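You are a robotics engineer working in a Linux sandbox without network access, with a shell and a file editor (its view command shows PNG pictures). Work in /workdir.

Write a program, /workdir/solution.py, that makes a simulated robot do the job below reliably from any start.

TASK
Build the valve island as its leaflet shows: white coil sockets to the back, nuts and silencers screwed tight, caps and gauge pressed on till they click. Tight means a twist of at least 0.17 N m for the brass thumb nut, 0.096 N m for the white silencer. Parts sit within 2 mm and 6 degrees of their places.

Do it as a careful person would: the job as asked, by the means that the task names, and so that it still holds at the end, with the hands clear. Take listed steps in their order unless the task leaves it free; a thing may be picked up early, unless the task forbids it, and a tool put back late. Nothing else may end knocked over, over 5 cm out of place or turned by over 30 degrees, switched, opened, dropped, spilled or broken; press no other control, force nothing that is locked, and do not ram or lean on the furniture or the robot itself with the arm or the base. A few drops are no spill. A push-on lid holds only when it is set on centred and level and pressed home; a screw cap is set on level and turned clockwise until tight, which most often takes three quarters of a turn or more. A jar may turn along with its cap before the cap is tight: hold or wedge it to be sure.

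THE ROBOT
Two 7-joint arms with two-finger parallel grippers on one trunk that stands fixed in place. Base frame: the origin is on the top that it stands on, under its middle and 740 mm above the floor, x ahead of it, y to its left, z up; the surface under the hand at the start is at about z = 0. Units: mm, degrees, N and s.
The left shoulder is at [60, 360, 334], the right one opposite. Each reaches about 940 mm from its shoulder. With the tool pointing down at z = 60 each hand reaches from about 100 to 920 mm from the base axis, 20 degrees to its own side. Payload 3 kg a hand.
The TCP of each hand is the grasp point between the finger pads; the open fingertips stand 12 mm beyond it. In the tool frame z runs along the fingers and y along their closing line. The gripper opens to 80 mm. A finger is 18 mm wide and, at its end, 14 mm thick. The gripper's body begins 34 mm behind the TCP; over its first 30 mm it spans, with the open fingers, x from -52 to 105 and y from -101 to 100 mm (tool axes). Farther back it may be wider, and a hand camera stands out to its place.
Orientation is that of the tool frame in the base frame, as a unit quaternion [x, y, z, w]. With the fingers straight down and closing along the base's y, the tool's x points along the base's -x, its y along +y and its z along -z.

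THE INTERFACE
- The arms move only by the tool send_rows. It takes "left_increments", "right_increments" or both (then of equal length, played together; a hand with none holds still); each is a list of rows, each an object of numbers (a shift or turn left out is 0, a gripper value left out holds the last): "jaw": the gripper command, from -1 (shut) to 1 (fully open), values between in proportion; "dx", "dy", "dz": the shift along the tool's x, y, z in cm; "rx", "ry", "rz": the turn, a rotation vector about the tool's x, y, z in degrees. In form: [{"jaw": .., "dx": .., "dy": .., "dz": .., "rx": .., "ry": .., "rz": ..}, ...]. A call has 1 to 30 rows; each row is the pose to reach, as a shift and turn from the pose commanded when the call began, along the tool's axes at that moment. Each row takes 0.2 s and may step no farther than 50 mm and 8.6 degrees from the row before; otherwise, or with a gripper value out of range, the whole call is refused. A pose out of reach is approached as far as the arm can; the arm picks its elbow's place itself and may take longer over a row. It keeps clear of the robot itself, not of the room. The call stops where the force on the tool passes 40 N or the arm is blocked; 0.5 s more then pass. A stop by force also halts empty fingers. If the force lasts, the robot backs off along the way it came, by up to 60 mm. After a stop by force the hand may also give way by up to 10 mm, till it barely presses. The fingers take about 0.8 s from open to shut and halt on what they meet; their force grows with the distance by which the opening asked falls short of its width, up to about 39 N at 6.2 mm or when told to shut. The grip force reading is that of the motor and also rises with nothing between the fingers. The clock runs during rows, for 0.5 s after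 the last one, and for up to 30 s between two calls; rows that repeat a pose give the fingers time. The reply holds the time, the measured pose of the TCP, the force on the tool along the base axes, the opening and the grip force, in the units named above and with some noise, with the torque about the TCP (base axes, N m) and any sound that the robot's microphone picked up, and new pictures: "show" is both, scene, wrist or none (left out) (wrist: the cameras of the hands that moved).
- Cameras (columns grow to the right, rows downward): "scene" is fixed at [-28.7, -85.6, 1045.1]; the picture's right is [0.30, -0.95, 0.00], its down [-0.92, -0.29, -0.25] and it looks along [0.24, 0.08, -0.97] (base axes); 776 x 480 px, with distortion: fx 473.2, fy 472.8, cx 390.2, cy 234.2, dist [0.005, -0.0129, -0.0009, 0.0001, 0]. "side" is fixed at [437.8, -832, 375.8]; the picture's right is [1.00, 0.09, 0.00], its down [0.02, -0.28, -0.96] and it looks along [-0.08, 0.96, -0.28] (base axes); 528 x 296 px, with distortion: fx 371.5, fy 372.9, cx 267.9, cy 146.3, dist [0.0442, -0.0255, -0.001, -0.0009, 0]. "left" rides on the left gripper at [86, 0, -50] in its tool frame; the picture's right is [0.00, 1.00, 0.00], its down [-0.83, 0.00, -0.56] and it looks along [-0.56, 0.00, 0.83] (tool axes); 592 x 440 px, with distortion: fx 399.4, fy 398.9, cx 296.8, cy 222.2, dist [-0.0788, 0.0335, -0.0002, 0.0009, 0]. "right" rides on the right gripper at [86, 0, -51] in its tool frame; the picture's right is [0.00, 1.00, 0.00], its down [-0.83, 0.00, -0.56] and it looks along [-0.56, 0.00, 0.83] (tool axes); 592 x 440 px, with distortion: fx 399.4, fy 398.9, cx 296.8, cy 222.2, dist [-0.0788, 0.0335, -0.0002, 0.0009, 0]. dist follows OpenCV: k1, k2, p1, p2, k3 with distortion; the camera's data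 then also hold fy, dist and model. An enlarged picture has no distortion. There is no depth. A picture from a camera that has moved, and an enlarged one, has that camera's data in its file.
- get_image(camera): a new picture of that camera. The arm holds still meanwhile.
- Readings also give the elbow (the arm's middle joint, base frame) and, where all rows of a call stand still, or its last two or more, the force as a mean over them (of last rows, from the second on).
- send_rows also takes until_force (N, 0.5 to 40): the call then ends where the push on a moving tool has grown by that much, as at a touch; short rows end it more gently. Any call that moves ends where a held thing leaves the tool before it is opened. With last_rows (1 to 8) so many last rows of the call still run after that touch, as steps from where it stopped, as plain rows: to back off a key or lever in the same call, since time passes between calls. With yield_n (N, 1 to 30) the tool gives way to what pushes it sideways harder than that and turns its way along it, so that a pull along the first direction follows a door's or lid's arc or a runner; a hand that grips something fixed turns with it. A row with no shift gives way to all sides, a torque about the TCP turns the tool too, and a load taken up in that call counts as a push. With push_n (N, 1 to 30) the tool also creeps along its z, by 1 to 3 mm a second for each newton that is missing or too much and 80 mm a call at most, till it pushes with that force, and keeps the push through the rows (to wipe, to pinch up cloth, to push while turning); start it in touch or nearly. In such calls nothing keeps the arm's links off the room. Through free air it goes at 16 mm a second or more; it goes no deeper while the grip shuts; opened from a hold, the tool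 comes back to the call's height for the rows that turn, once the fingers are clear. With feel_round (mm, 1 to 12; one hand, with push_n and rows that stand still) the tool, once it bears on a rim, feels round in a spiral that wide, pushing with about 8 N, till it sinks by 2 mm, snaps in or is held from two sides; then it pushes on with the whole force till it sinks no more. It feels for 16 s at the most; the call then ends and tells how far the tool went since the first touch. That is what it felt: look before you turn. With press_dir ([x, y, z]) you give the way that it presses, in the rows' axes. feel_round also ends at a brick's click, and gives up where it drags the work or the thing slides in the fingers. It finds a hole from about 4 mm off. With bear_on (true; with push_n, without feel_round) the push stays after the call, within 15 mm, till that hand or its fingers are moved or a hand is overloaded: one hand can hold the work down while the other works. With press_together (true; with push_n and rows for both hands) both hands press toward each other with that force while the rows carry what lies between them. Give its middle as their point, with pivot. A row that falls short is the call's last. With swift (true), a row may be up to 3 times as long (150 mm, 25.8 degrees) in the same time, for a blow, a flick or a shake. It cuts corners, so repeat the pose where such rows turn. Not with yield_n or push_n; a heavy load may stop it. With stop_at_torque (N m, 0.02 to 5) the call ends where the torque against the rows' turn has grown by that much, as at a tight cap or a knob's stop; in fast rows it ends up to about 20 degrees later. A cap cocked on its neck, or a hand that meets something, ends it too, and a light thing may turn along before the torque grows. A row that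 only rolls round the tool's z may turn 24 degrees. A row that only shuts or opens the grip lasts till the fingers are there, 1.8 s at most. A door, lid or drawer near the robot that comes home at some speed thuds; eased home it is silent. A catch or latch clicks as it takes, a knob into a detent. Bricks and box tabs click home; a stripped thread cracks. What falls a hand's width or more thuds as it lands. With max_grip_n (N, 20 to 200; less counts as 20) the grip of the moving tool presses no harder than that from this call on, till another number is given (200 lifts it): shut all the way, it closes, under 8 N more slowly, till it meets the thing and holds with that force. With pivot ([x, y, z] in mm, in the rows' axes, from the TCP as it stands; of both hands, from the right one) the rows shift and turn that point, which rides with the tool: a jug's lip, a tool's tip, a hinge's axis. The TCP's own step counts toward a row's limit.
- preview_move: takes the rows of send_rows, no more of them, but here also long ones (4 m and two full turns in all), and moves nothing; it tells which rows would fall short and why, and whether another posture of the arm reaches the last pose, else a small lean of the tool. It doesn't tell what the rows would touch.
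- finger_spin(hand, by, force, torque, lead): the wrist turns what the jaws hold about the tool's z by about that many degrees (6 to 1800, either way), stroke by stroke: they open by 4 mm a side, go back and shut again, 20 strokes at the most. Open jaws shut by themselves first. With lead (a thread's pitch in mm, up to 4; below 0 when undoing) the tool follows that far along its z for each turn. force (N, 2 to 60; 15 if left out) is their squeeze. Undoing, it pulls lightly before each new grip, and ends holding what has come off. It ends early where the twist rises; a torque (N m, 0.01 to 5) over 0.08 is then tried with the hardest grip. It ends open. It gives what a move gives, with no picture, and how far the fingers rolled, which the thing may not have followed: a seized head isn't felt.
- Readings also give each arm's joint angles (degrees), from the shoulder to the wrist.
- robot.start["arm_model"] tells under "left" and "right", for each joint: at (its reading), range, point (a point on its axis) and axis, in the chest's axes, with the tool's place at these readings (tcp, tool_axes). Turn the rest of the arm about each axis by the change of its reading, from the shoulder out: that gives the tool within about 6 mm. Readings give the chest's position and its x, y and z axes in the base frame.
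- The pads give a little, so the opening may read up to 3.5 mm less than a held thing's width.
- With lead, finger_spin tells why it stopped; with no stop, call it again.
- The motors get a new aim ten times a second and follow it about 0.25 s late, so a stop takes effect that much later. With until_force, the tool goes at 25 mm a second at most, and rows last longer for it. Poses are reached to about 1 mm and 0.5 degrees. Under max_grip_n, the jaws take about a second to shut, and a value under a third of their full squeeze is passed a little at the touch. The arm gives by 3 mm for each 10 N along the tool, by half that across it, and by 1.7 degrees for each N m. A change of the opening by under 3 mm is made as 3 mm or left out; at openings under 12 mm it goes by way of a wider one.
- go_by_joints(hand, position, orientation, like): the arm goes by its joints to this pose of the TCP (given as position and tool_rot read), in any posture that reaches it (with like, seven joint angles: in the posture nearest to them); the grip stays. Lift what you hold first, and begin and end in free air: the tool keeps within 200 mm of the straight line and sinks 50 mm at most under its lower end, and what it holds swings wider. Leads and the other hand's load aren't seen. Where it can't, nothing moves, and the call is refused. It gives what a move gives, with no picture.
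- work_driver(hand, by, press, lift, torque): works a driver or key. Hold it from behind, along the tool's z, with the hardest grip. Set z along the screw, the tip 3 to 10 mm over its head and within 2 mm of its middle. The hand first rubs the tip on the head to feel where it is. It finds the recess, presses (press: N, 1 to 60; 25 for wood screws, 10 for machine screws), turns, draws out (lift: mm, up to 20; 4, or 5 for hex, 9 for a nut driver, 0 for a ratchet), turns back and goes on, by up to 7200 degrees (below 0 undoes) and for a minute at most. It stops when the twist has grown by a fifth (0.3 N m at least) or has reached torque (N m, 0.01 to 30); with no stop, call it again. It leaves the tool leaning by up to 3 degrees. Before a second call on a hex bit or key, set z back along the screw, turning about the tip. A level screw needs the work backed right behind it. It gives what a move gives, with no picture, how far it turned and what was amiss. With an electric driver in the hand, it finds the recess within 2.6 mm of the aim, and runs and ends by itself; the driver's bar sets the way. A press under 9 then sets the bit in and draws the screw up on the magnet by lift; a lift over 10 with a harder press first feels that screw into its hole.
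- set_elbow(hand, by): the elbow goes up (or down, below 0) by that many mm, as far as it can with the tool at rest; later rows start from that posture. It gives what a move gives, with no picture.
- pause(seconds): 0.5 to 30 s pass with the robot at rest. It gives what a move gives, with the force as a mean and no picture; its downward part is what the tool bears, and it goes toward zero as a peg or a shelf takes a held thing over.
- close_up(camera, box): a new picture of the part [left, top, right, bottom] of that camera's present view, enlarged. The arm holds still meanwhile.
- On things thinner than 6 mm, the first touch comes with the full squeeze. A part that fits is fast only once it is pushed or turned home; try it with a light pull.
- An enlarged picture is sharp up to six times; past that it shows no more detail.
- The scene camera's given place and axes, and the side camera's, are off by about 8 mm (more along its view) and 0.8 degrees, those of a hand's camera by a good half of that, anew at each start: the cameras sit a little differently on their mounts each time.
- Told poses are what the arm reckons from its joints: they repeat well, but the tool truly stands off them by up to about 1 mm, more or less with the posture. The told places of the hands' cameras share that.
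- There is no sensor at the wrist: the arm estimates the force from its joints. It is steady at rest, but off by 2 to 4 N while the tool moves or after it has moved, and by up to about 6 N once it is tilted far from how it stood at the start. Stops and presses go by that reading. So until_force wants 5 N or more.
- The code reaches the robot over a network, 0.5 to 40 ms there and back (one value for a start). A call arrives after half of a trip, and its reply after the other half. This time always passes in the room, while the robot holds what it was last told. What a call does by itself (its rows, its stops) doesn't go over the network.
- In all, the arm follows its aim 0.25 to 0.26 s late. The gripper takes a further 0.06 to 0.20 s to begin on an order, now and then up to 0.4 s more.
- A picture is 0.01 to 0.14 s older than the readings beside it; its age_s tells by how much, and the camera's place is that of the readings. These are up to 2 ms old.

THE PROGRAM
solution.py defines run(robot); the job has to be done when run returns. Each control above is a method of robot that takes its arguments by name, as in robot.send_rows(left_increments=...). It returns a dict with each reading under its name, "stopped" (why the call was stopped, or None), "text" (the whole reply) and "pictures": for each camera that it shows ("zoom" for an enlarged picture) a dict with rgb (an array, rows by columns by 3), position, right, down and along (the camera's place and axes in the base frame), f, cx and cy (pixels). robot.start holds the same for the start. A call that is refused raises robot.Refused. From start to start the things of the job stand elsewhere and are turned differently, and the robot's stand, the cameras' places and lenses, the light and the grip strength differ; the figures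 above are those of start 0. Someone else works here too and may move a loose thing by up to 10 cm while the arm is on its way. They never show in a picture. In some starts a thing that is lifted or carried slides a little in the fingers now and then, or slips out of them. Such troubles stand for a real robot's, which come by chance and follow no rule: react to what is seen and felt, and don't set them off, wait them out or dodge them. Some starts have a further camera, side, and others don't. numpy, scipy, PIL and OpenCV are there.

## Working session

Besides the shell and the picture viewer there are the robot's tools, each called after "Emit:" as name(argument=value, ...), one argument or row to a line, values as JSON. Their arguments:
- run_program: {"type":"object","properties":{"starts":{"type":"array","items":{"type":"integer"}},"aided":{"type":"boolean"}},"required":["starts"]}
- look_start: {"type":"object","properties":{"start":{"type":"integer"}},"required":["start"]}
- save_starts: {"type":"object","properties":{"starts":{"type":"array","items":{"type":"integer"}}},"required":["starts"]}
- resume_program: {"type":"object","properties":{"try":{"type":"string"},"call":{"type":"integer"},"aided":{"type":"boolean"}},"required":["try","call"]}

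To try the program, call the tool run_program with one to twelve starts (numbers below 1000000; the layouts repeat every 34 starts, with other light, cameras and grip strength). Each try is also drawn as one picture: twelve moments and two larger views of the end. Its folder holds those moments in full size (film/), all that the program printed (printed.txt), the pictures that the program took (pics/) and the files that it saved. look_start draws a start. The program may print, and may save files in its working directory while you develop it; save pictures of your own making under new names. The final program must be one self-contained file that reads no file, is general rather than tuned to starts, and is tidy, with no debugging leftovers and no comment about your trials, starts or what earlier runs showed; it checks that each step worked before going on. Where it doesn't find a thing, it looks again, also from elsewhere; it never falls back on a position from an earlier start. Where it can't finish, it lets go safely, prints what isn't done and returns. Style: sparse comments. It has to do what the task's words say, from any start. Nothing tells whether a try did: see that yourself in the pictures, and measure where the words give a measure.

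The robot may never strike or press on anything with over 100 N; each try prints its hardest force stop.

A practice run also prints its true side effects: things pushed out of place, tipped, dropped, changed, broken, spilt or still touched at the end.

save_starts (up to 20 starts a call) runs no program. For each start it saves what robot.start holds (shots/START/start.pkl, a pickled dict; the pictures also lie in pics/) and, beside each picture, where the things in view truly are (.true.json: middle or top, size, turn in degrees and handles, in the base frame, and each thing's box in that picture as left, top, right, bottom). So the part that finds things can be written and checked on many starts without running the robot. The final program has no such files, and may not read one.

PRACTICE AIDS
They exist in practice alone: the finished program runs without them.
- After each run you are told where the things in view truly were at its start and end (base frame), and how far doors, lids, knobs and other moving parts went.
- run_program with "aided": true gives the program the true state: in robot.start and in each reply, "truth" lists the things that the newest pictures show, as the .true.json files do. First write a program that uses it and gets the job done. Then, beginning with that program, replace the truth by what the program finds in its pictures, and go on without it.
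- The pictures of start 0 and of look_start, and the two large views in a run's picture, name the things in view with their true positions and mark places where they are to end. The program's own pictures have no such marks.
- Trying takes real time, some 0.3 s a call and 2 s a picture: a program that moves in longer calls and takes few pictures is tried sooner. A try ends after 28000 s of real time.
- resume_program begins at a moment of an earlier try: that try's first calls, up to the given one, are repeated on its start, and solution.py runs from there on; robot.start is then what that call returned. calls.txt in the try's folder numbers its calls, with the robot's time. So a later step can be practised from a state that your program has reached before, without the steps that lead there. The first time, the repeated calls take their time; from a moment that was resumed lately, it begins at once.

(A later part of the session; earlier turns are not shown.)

View /workdir/tmp/sheet0.png

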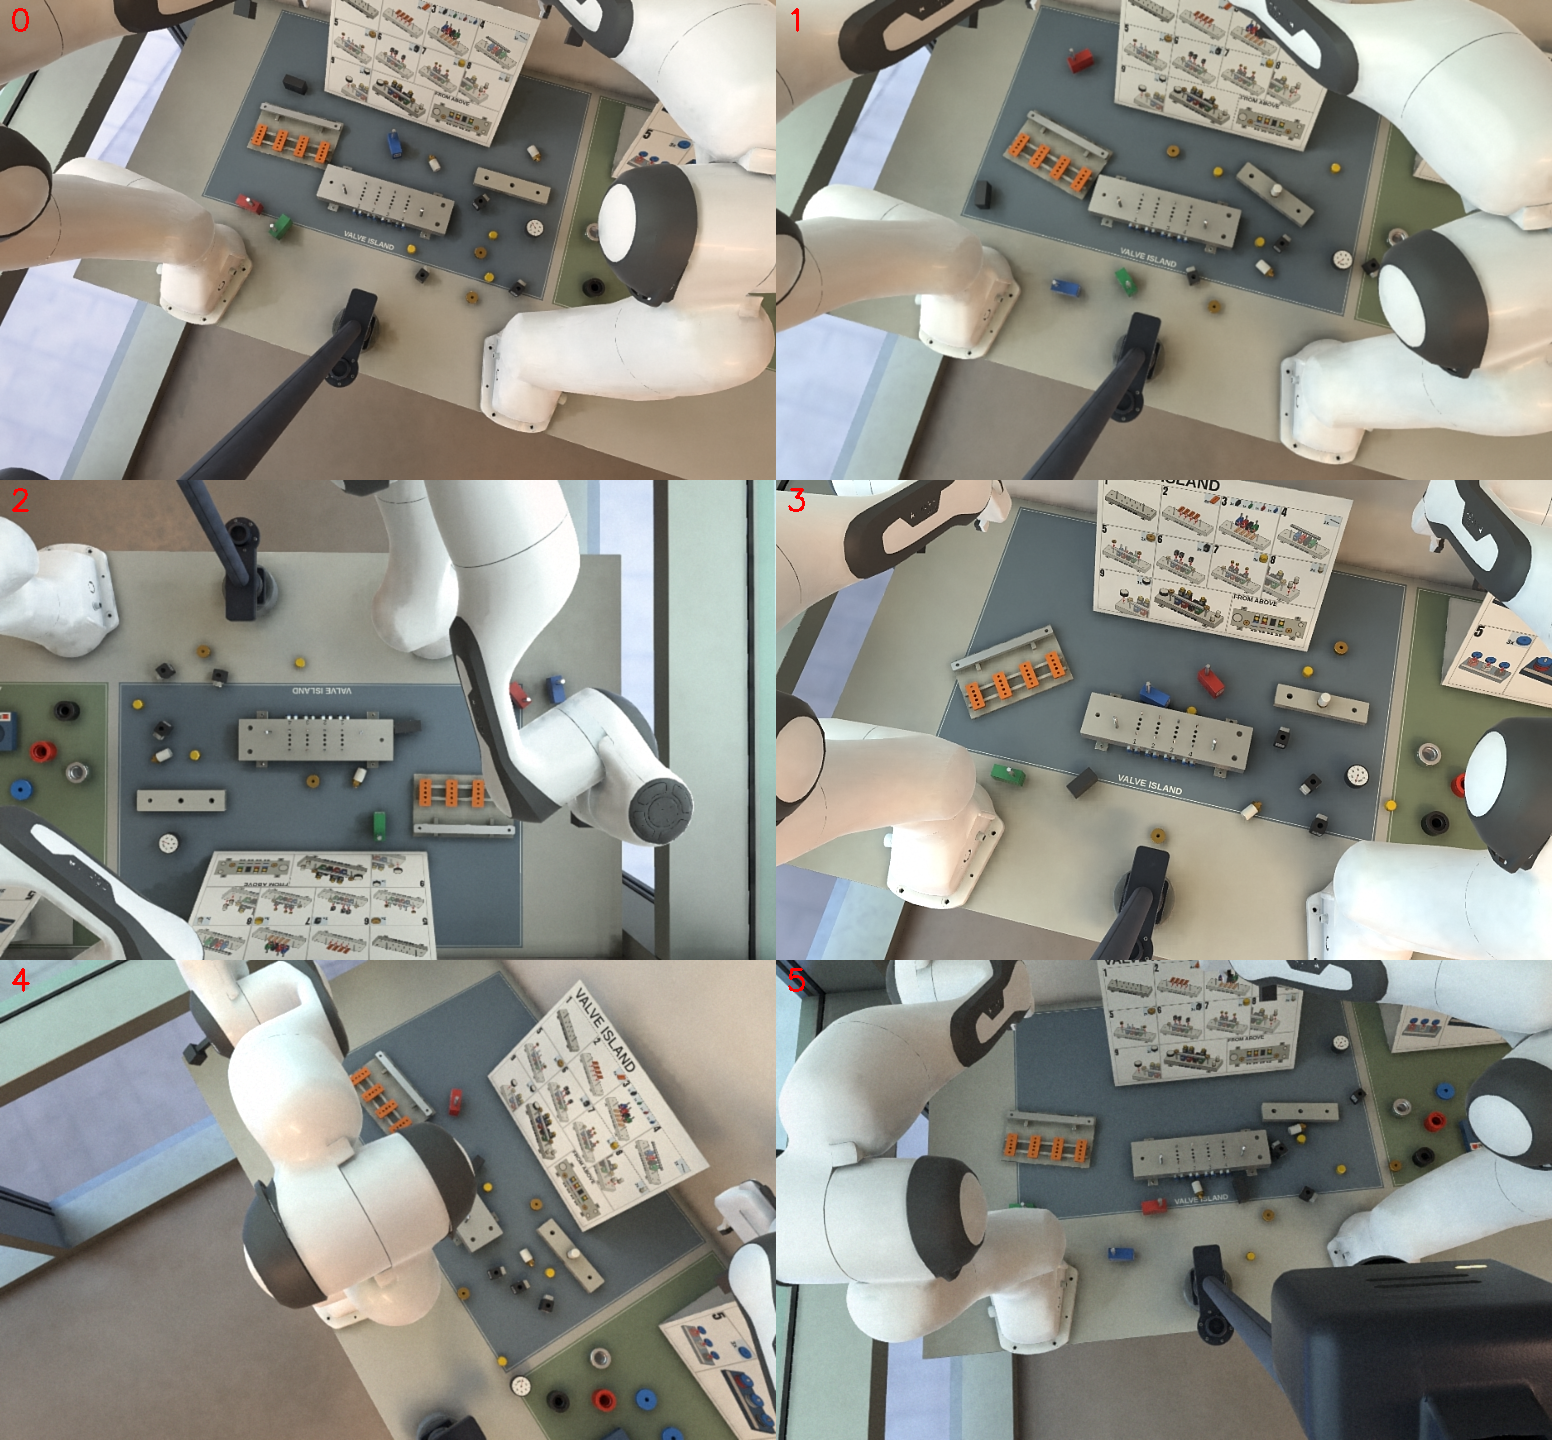

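View /workdir/tmp/sheet6.png

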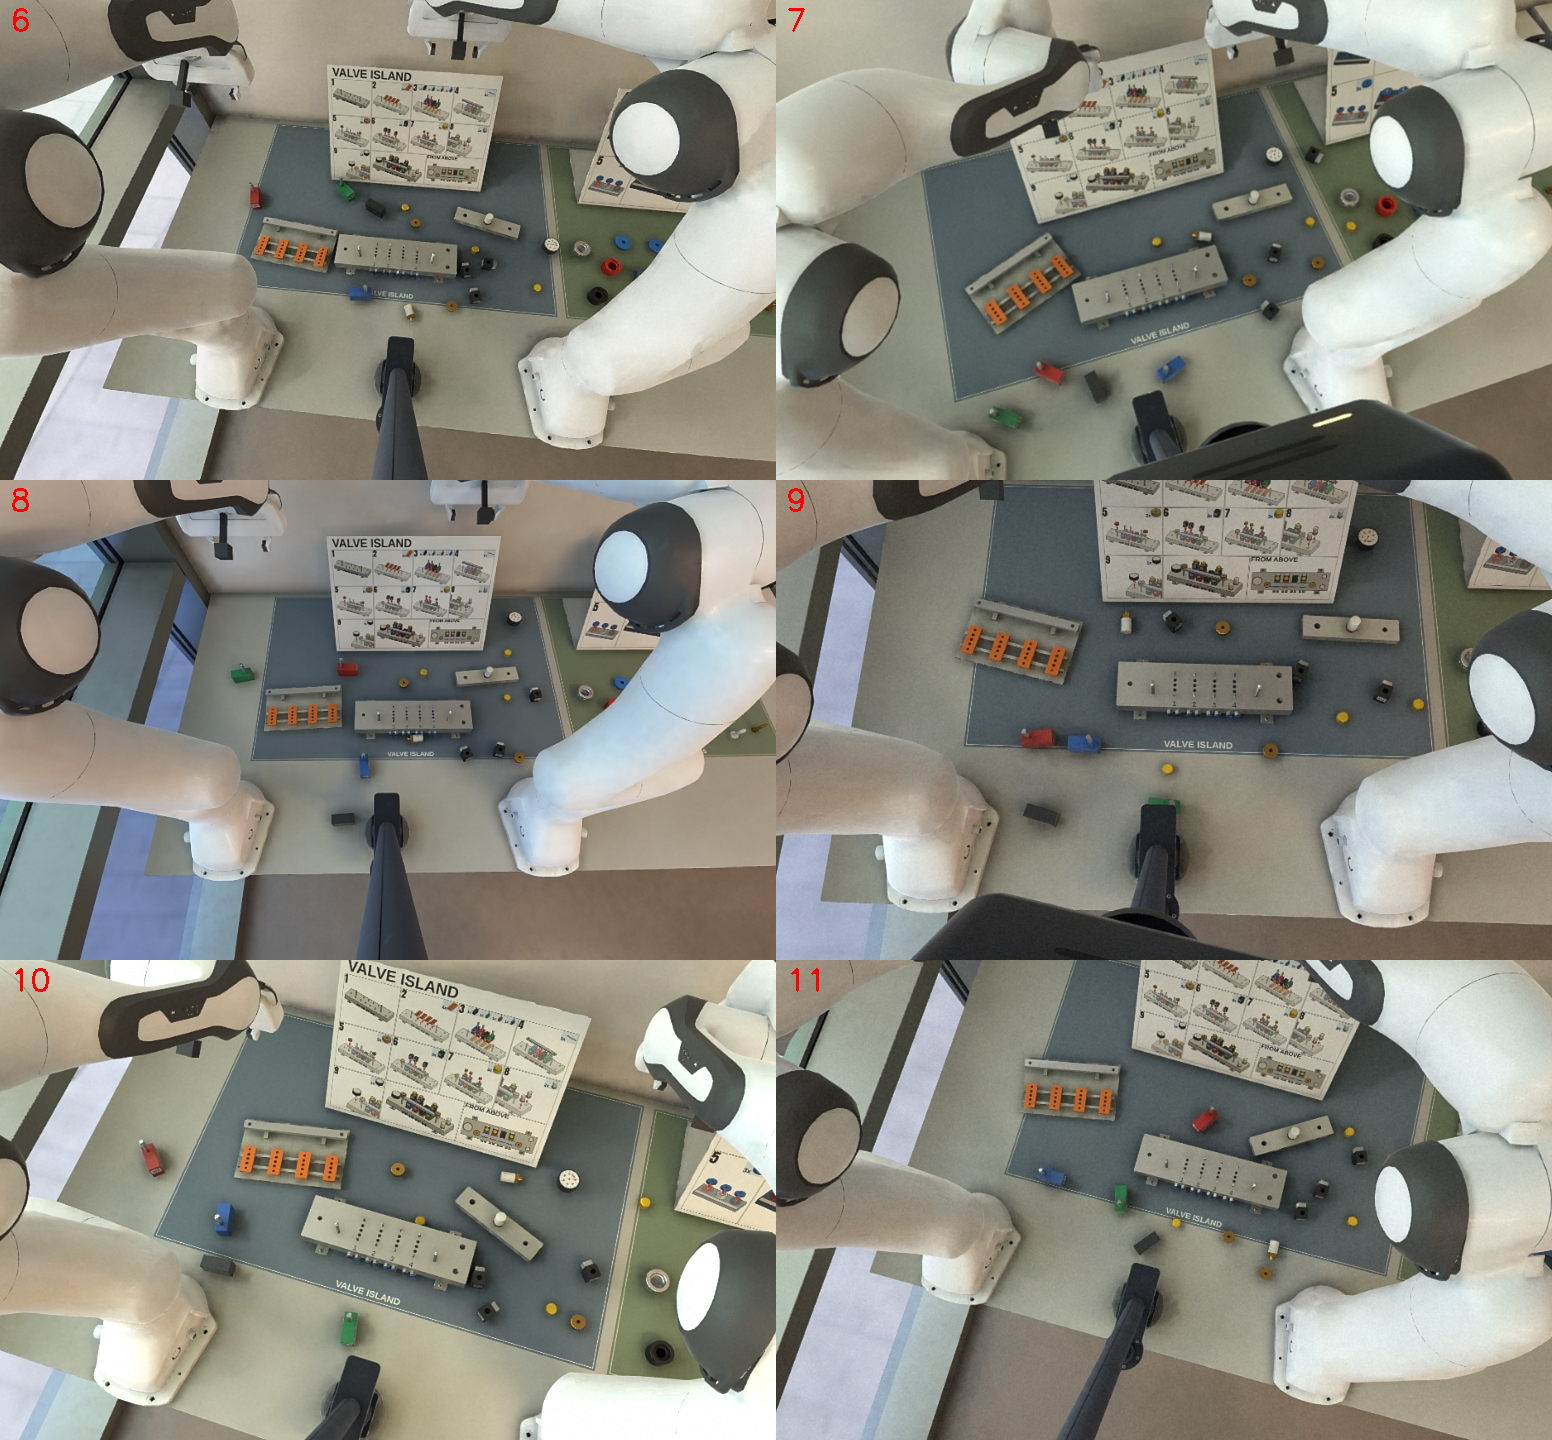

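View /workdir/tmp/sheet12.png

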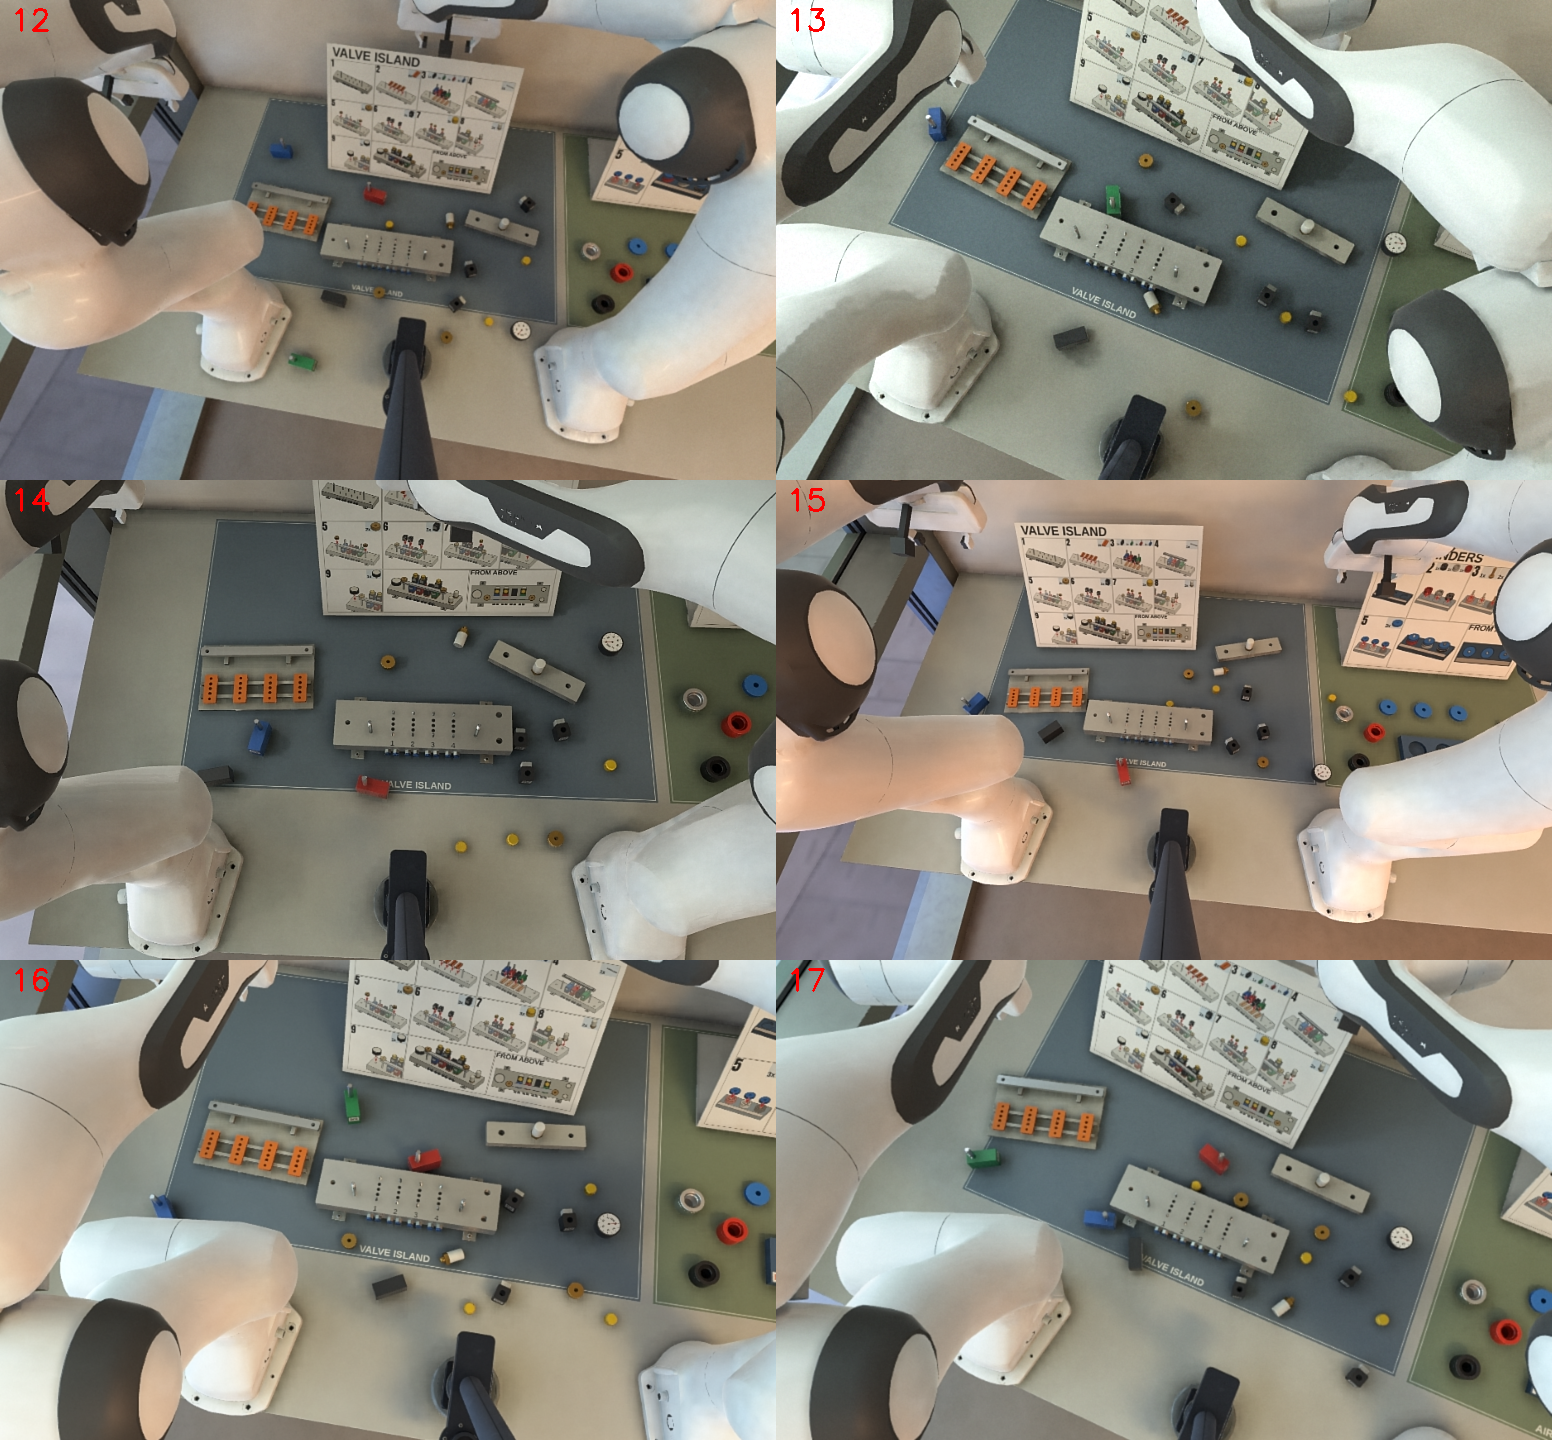

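```bash
cd /workdir; python3 -c "
import json,glob,collections
names=collections.defaultdict(list)
for s in range(34):
    seen={}
    for f in glob.glob(f'shots/{s}/pics/*.true.json'):
        for t in json.load(open(f))['things']:
            seen[(t['name'],tuple(t['centre']))]=t
    for t in seen.values(): names[t['name']].append((s,t))
import numpy as np
for n,l in names.items():
    c=np.array([t['centre'] for s,t in l])
    print(n,len(l),c.min(0),c.max(0),set(tuple(t['size']) for s,t in l),set(t['tilt'] for s,t in l), set(k for s,t in l for k in t))
"
```

```text
orange seal plate 136 [225.  90.  17.] [399. 763.  17.] {(22.0, 52.0, 5.0)} {0} {'yaw', 'size', 'box', 'name', 'tilt', 'centre', 'foot_top_z'}
blue valve 34 [ 88. -59.  35.] [494. 684.  35.] {(22.0, 52.0, 69.0)} {0} {'yaw', 'size', 'box', 'name', 'tilt', 'centre', 'foot_top_z'}
red valve 33 [ 103. -118.   35.] [581. 648.  35.] {(22.0, 52.0, 69.0)} {0} {'yaw', 'size', 'box', 'name', 'tilt', 'centre', 'foot_top_z'}
green valve 34 [-35.  -6.  35.] [543. 795.  35.] {(22.0, 52.0, 69.0)} {0} {'yaw', 'size', 'box', 'name', 'tilt', 'centre', 'foot_top_z'}
black blanking block 34 [ 33. -98.  16.] [515. 621.  16.] {(22.0, 52.0, 32.0)} {0} {'yaw', 'size', 'box', 'name', 'tilt', 'centre', 'foot_top_z'}
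clamp bar 34 [326. 185.  18.] [468. 694.  18.] {(198.0, 16.0, 8.0)} {0} {'yaw', 'size', 'box', 'name', 'tilt', 'centre', 'foot_top_z'}
solenoid coil 102 [ 140. -508.   14.] [481. 297.  14.] {(22.0, 33.0, 28.0)} {0} {'yaw', 'size', 'box', 'name', 'tilt', 'centre', 'foot_top_z'}
brass thumb nut 68 [  54. -444.    8.] [534. 296.   8.] {(25.0, 24.0, 15.0)} {0} {'yaw', 'size', 'box', 'name', 'tilt', 'centre', 'foot_top_z'}
yellow coil cap 69 [  58. -436.    7.] [473. 384.   7.] {(18.0, 18.0, 14.0)} {0} {'yaw', 'size', 'box', 'name', 'tilt', 'centre', 'foot_top_z'}
```

View /workdir/tmp/sheet18.png

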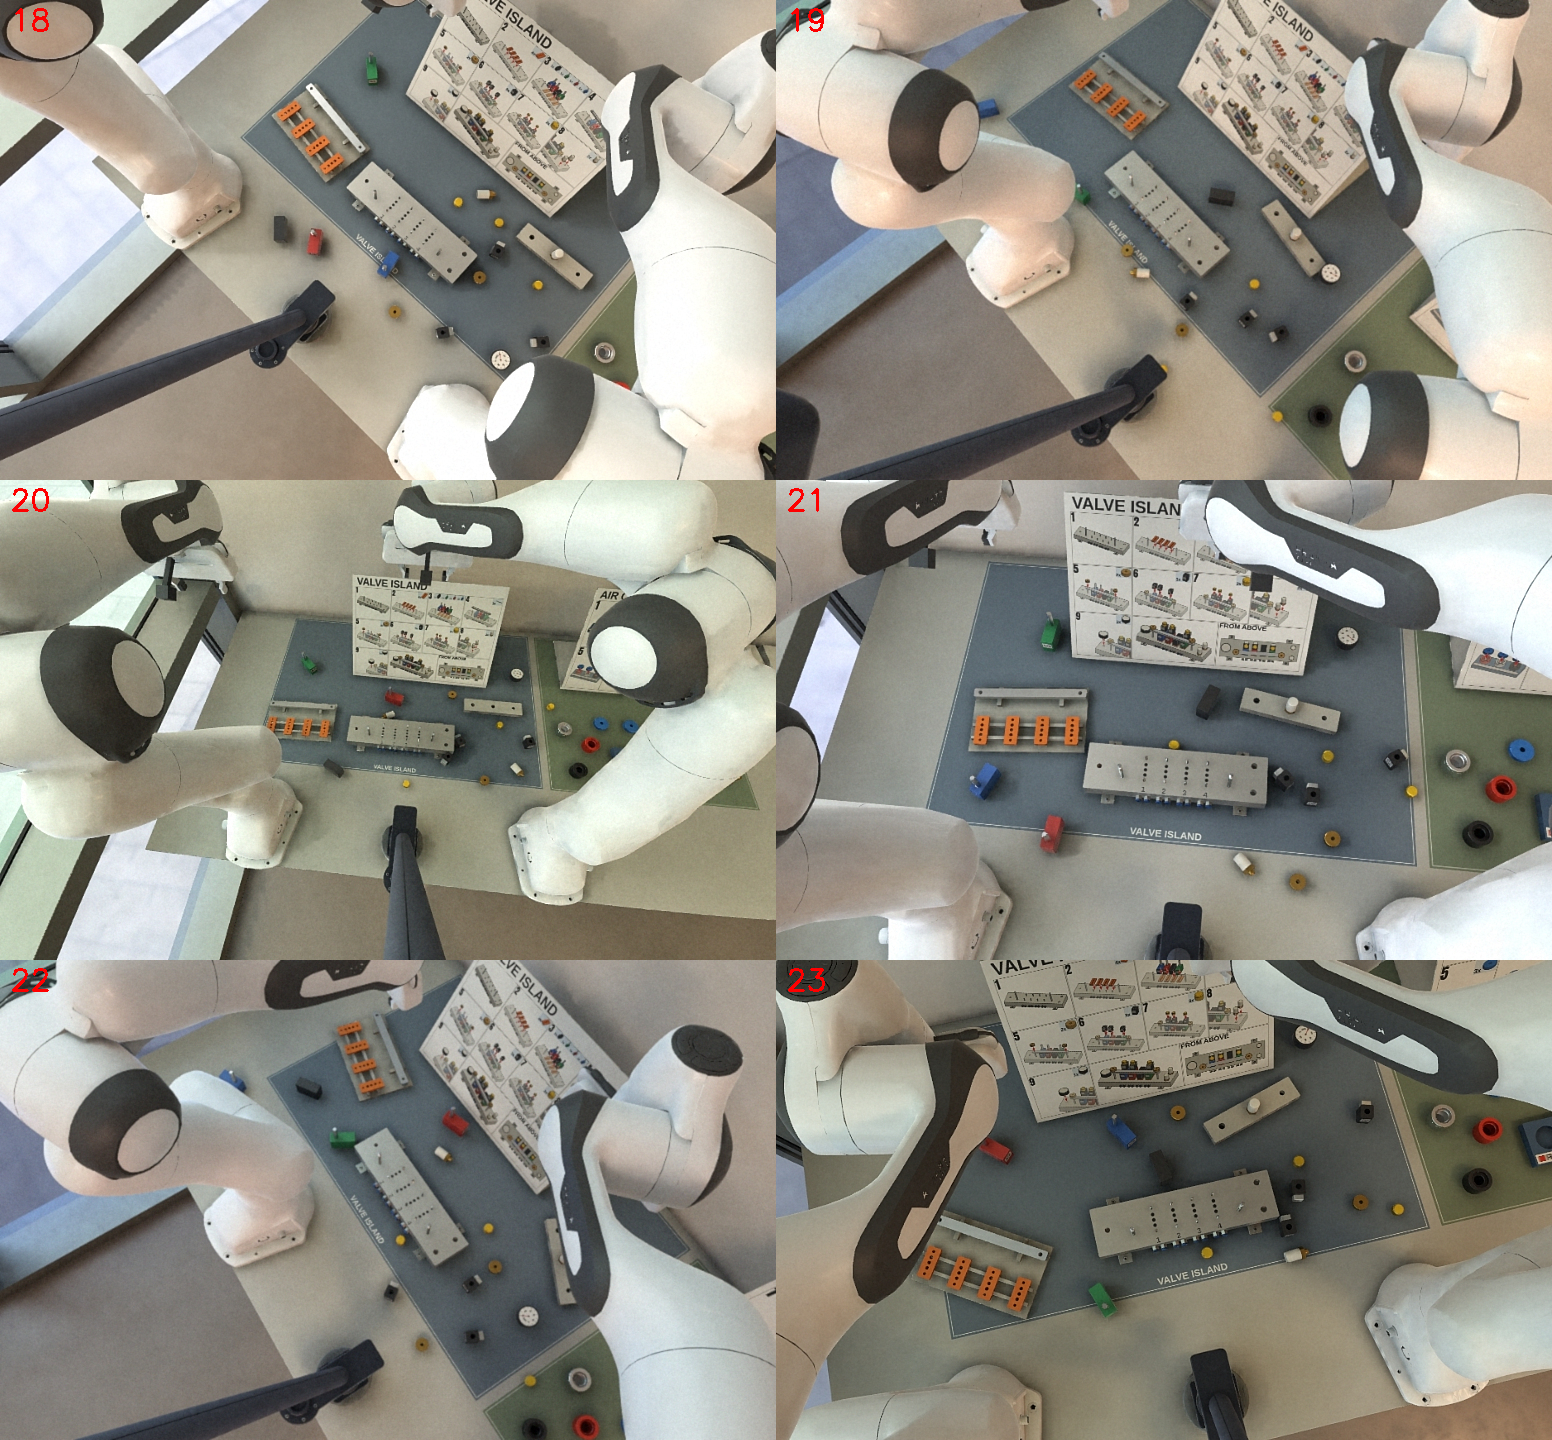

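View /workdir/tmp/sheet24.png

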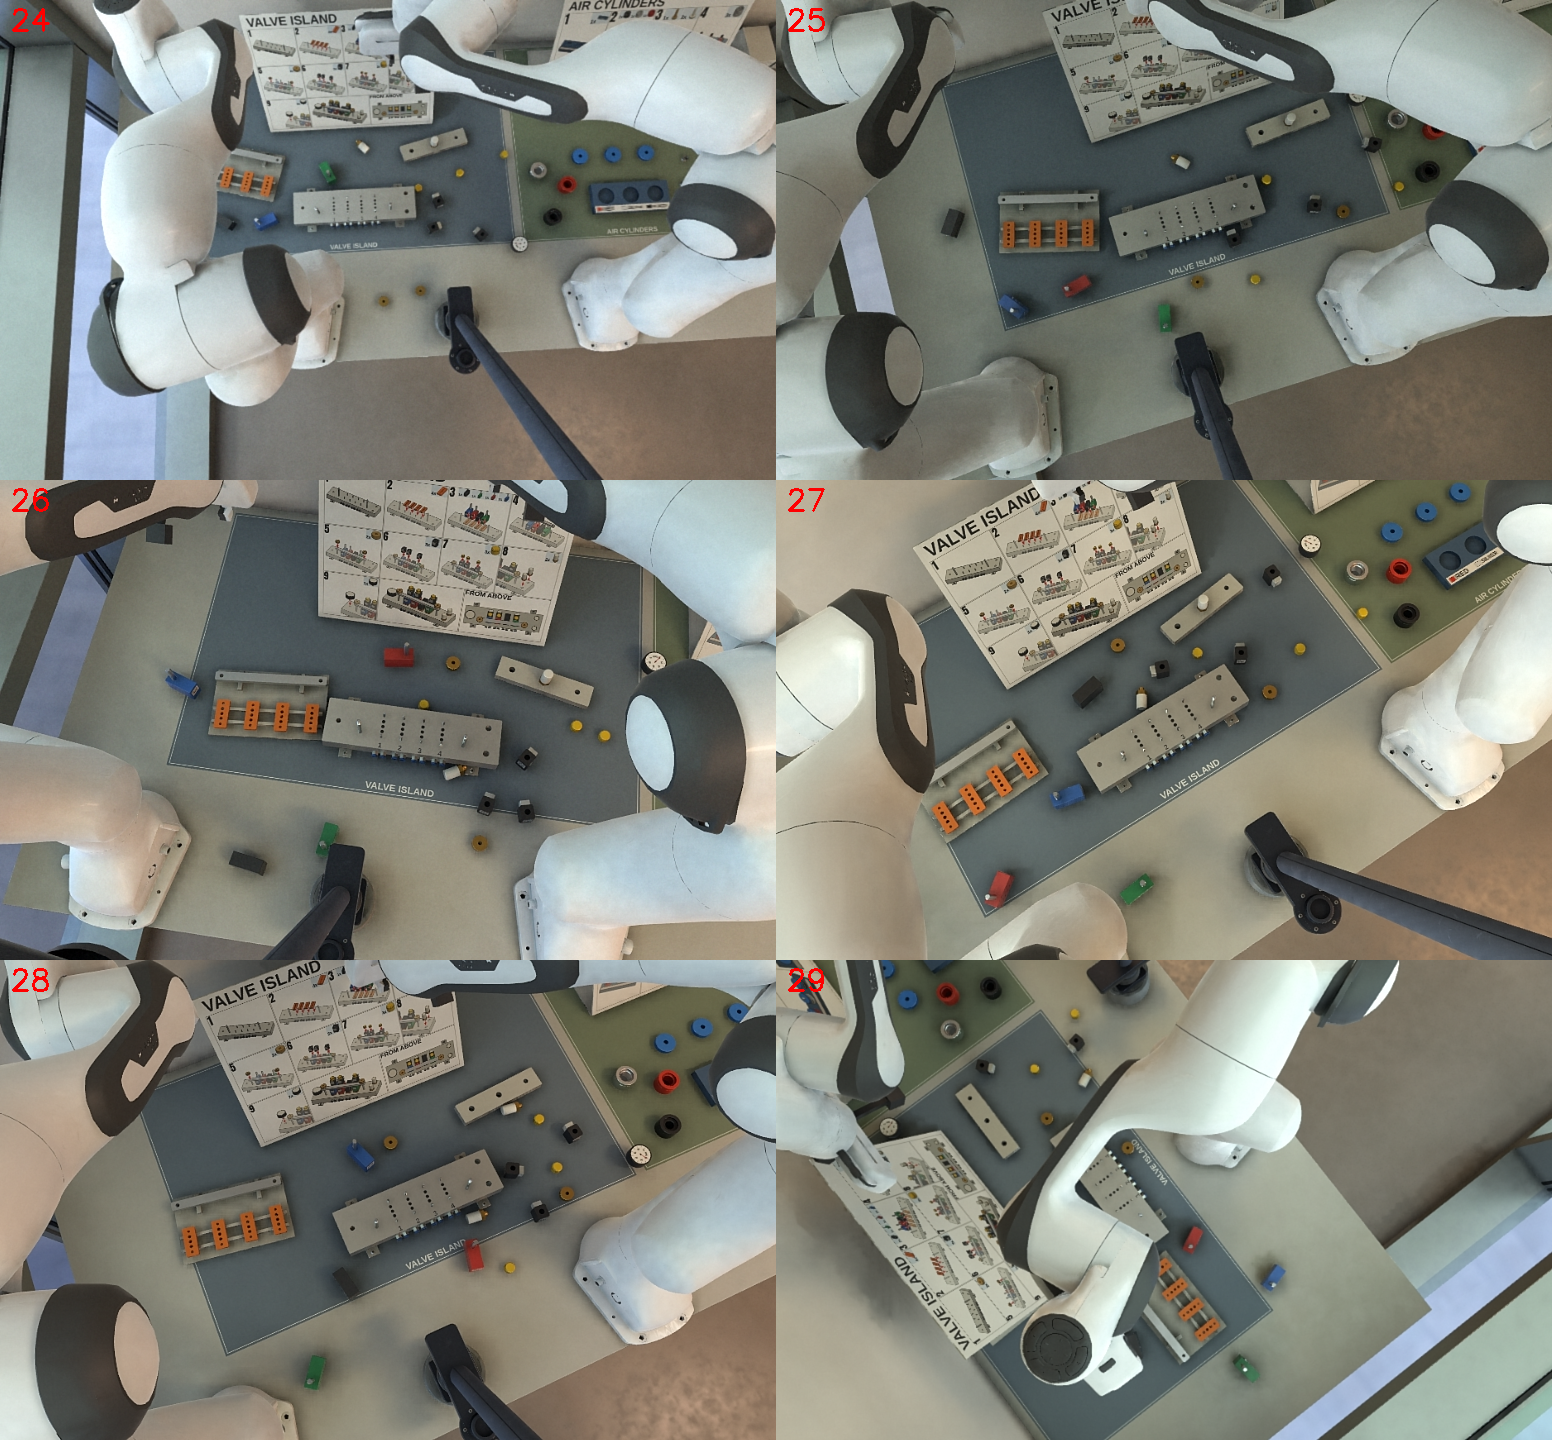

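View /workdir/tmp/sheet30.png

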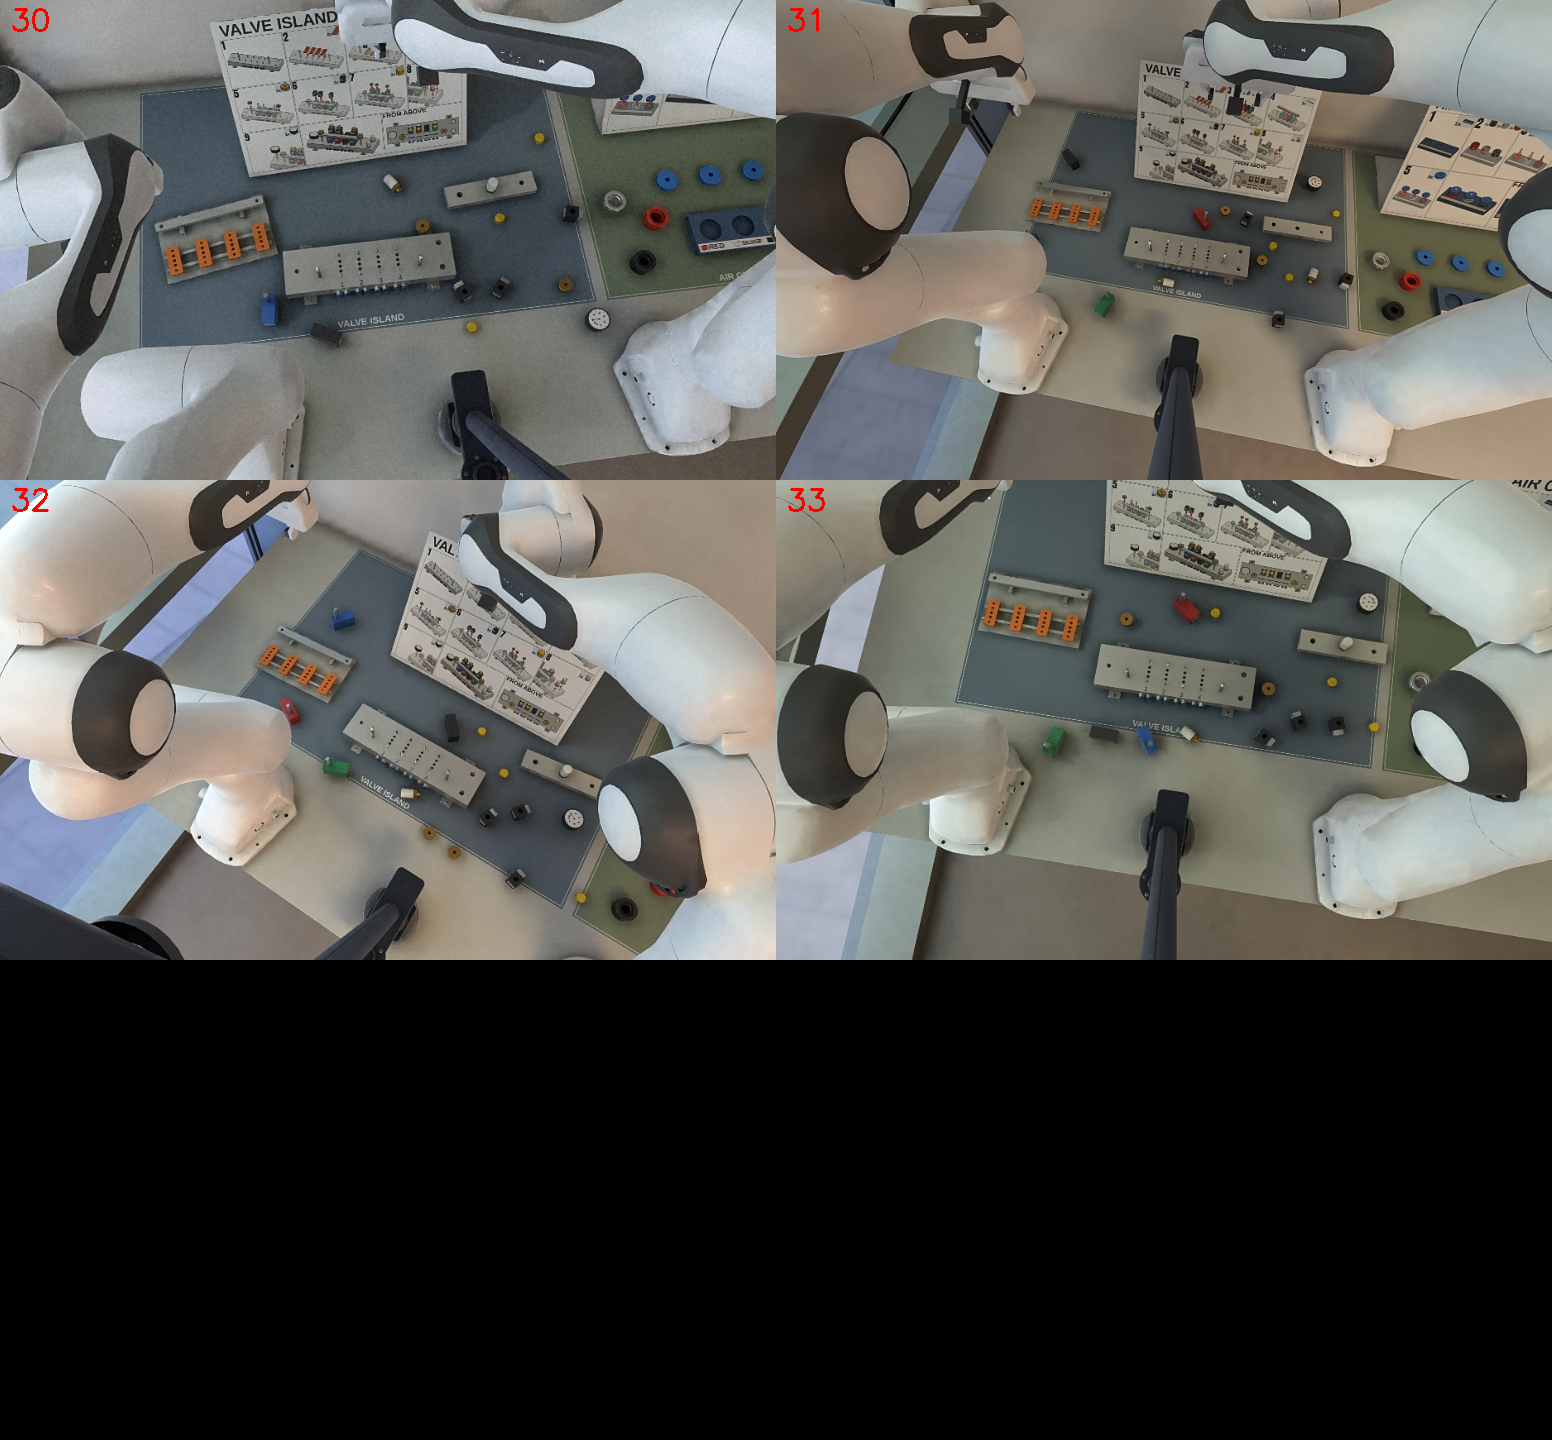

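```bash
cd /workdir; cat > solution.py <<'EOF'
import numpy as np, cv2
def run(robot):
    print(robot.start.get("truth"))
    boxes=[(330,0,465,90),(450,20,595,130),(320,70,460,170),(440,100,580,210),(295,225,490,335),(230,150,360,235),(450,200,590,310),(470,295,610,380)]
    for i,b in enumerate(boxes):
        r=robot.close_up(camera="scene",box=list(b))
        p=r["pictures"]["zoom"]
        print(p["rgb"].shape,{k:v for k,v in p.items() if k!="rgb"})
        print([ (t['name'],t['centre'],t['size'],t['yaw']) for t in r.get("truth",[])] if isinstance(r.get("truth"),list) else r.get("truth"))
EOF
```

```text
(no output)
```

Emit:
run_program(
  starts=[10],
  aided=true,
)

```text
start 10: the program ran to its end; ended at 0 s after 8 calls; force stops 0; side effects: none; picture: runs/003_start10/film.png
truly, at the start (base frame, mm): orange seal plate middle [368.0, 327.0, 17.0], turned -80.0 degrees; orange seal plate middle [377.0, 276.0, 17.0], turned -80.0 degrees; orange seal plate middle [386.0, 225.0, 17.0], turned -80.0 degrees; orange seal plate middle [395.0, 174.0, 17.0], turned -80.0 degrees; blue valve middle [244.0, 323.0, 35.0], turned 105.0 degrees; red valve middle [314.0, 496.0, 35.0], turned -49.0 degrees; green valve middle [124.0, 47.0, 35.0], turned -80.0 degrees; black blanking block middle [161.0, 301.0, 16.0], turned -175.0 degrees; clamp bar middle [450.0, 263.0, 18.0], turned -80.0 degrees; solenoid coil middle [276.0, -140.0, 14.0], turned -82.0 degrees; solenoid coil middle [223.0, -170.0, 14.0], turned -130.0 degrees; solenoid coil middle [344.0, -322.0, 14.0], turned -55.0 degrees; brass thumb nut middle [431.0, 55.0, 8.0], turned 86.0 degrees; brass thumb nut middle [250.0, -320.0, 8.0], turned 137.0 degrees; yellow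 coil cap middle [346.0, -13.0, 7.0], turned -47.0 degrees; yellow coil cap middle [259.0, -273.0, 7.0], turned -180.0 degrees
truly, at the end (base frame, mm): orange seal plate middle [368.0, 327.0, 17.0], turned -80.0 degrees; orange seal plate middle [377.0, 276.0, 17.0], turned -80.0 degrees; orange seal plate middle [386.0, 225.0, 17.0], turned -80.0 degrees; orange seal plate middle [395.0, 174.0, 17.0], turned -80.0 degrees; blue valve middle [244.0, 323.0, 35.0], turned 105.0 degrees; red valve middle [314.0, 496.0, 35.0], turned -49.0 degrees; green valve middle [124.0, 47.0, 35.0], turned -80.0 degrees; black blanking block middle [161.0, 301.0, 16.0], turned -175.0 degrees; clamp bar middle [450.0, 263.0, 18.0], turned -80.0 degrees; solenoid coil middle [276.0, -140.0, 14.0], turned -82.0 degrees; solenoid coil middle [223.0, -170.0, 14.0], turned -130.0 degrees; solenoid coil middle [344.0, -322.0, 14.0], turned -55.0 degrees; brass thumb nut middle [431.0, 55.0, 8.0], turned 86.0 degrees; brass thumb nut middle [250.0, -320.0, 8.0], turned 137.0 degrees; yellow coil cap middle [346.0, -13.0, 7.0], turned -47.0 degrees; yellow coil cap middle [259.0, -273.0, 7.0], turned -180.0 degrees
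x': -178.7, 'cy': 149.4, 'age_s': 0.035}
[('orange seal plate', [368.0, 327.0, 17.0], [22.0, 52.0, 5.0], -80.0), ('orange seal plate', [377.0, 276.0, 17.0], [22.0, 52.0, 5.0], -80.0), ('orange seal plate', [386.0, 225.0, 17.0], [22.0, 52.0, 5.0], -80.0), ('orange seal plate', [395.0, 174.0, 17.0], [22.0, 52.0, 5.0], -80.0), ('blue valve', [244.0, 323.0, 35.0], [22.0, 52.0, 69.0], 105.0), ('red valve', [314.0, 496.0, 35.0], [22.0, 52.0, 69.0], -49.0), ('green valve', [124.0, 47.0, 35.0], [22.0, 52.0, 69.0], -80.0), ('black blanking block', [161.0, 301.0, 16.0], [22.0, 52.0, 32.0], -175.0), ('clamp bar', [450.0, 263.0, 18.0], [198.0, 16.0, 8.0], -80.0), ('solenoid coil', [276.0, -140.0, 14.0], [22.0, 33.0, 28.0], -82.0), ('solenoid coil', [223.0, -170.0, 14.0], [22.0, 33.0, 28.0], -130.0), ('solenoid coil', [344.0, -322.0, 14.0], [22.0, 33.0, 28.0], -55.0), ('brass thumb nut', [431.0, 55.0, 8.0], [25.0, 24.0, 15.0], 86.0), ('brass thumb nut', [250.0, -320.0, 8.0], [25.0, 24.0, 15.0], 137.0), ('yellow coil cap', [346.0, -13.0, 7.0], [18.0, 18.0, 14.0], -47.0), ('yellow coil cap', [259.0, -273.0, 7.0], [18.0, 18.0, 14.0], -180.0)]
(481, 776, 3) {'position': array([ -40.3,  -76.5, 1123.7]), 'right': array([ 0.2935, -0.956 ,  0.    ]), 'down': array([-0.8897, -0.2731, -0.3658]), 'along': array([ 0.3497,  0.1073, -0.9307]), 'f': 3636.9, 'cx': -442.9, 'cy': -333.4, 'age_s': 0.042}
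[('orange seal plate', [368.0, 327.0, 17.0], [22.0, 52.0, 5.0], -80.0), ('orange seal plate', [377.0, 276.0, 17.0], [22.0, 52.0, 5.0], -80.0), ('orange seal plate', [386.0, 225.0, 17.0], [22.0, 52.0, 5.0], -80.0), ('orange seal plate', [395.0, 174.0, 17.0], [22.0, 52.0, 5.0], -80.0), ('blue valve', [244.0, 323.0, 35.0], [22.0, 52.0, 69.0], 105.0), ('red valve', [314.0, 496.0, 35.0], [22.0, 52.0, 69.0], -49.0), ('green valve', [124.0, 47.0, 35.0], [22.0, 52.0, 69.0], -80.0), ('black blanking block', [161.0, 301.0, 16.0], [22.0, 52.0, 32.0], -175.0), ('clamp bar', [450.0, 263.0, 18.0], [198.0, 16.0, 8.0], -80.0), ('solenoid coil', [276.0, -140.0, 14.0], [22.0, 33.0, 28.0], -82.0), ('solenoid coil', [223.0, -170.0, 14.0], [22.0, 33.0, 28.0], -130.0), ('solenoid coil', [344.0, -322.0, 14.0], [22.0, 33.0, 28.0], -55.0), ('brass thumb nut', [431.0, 55.0, 8.0], [25.0, 24.0, 15.0], 86.0), ('brass thumb nut', [250.0, -320.0, 8.0], [25.0, 24.0, 15.0], 137.0), ('yellow coil cap', [346.0, -13.0, 7.0], [18.0, 18.0, 14.0], -47.0), ('yellow coil cap', [259.0, -273.0, 7.0], [18.0, 18.0, 14.0], -180.0)]
```

```bash
cd /workdir; ls -R runs/003_start10 | head -60; cat runs/003_start10/calls.txt; head -c 1500 runs/003_start10/printed.txt
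```

```text
runs/003_start10:
calls.txt
film
film.png
pics
printed.txt
solution.py

runs/003_start10/film:
00_0s.png
01_0s.png
02_0s.png
03_0s.png
04_0s.png
05_0s.png
06_0s.png
07_0s.png
08_0s.png
09_0s.png
10_0s.png
11_0s.png

runs/003_start10/pics:
000_left.json
000_left.png
000_right.json
000_right.png
000_scene.json
000_scene.png
000_side.json
000_side.png
001_zoom.json
001_zoom.png
002_zoom.json
002_zoom.png
003_zoom.json
003_zoom.png
004_zoom.json
004_zoom.png
005_zoom.json
005_zoom.png
006_zoom.json
006_zoom.png
007_zoom.json
007_zoom.png
008_zoom.json
008_zoom.png
1 0.1 s close_up
2 0.1 s close_up
3 0.2 s close_up
4 0.2 s close_up
5 0.3 s close_up
6 0.3 s close_up
7 0.4 s close_up
8 0.4 s close_up
[{'name': 'orange seal plate', 'centre': [368.0, 327.0, 17.0], 'size': [22.0, 52.0, 5.0], 'yaw': -80.0, 'tilt': 0, 'foot_top_z': [14.0, 19.0]}, {'name': 'orange seal plate', 'centre': [377.0, 276.0, 17.0], 'size': [22.0, 52.0, 5.0], 'yaw': -80.0, 'tilt': 0, 'foot_top_z': [14.0, 19.0]}, {'name': 'orange seal plate', 'centre': [386.0, 225.0, 17.0], 'size': [22.0, 52.0, 5.0], 'yaw': -80.0, 'tilt': 0, 'foot_top_z': [14.0, 19.0]}, {'name': 'orange seal plate', 'centre': [395.0, 174.0, 17.0], 'size': [22.0, 52.0, 5.0], 'yaw': -80.0, 'tilt': 0, 'foot_top_z': [14.0, 19.0]}, {'name': 'blue valve', 'centre': [244.0, 323.0, 35.0], 'size': [22.0, 52.0, 69.0], 'yaw': 105.0, 'tilt': 0, 'foot_top_z': [0.0, 69.0]}, {'name': 'red valve', 'centre': [314.0, 496.0, 35.0], 'size': [22.0, 52.0, 69.0], 'yaw': -49.0, 'tilt': 0, 'foot_top_z': [0.0, 69.0]}, {'name': 'green valve', 'centre': [124.0, 47.0, 35.0], 'size': [22.0, 52.0, 69.0], 'yaw': -80.0, 'tilt': 0, 'foot_top_z': [0.0, 69.0]}, {'name': 'black blanking block', 'centre': [161.0, 301.0, 16.0], 'size': [22.0, 52.0, 32.0], 'yaw': -175.0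, 'tilt': 0, 'foot_top_z': [0.0, 32.0]}, {'name': 'clamp bar', 'centre': [450.0, 263.0, 18.0], 'size': [198.0, 16.0, 8.0], 'yaw': -80.0, 'tilt': 0, 'foot_top_z': [14.0, 22.0]}, {'name': 'solenoid coil', 'centre': [276.0, -140.0, 14.0], 'size': [22.0, 33.0, 28.0], 'yaw': -82.0, 'tilt': 0, 'foot_top_z': [0.0, 28.0]}, {'name': 'solenoid coil', 'centre': [223.0, -170.0, 14.0], 'size': [22.0, 33.0, 28.0], 'yaw': -13
```

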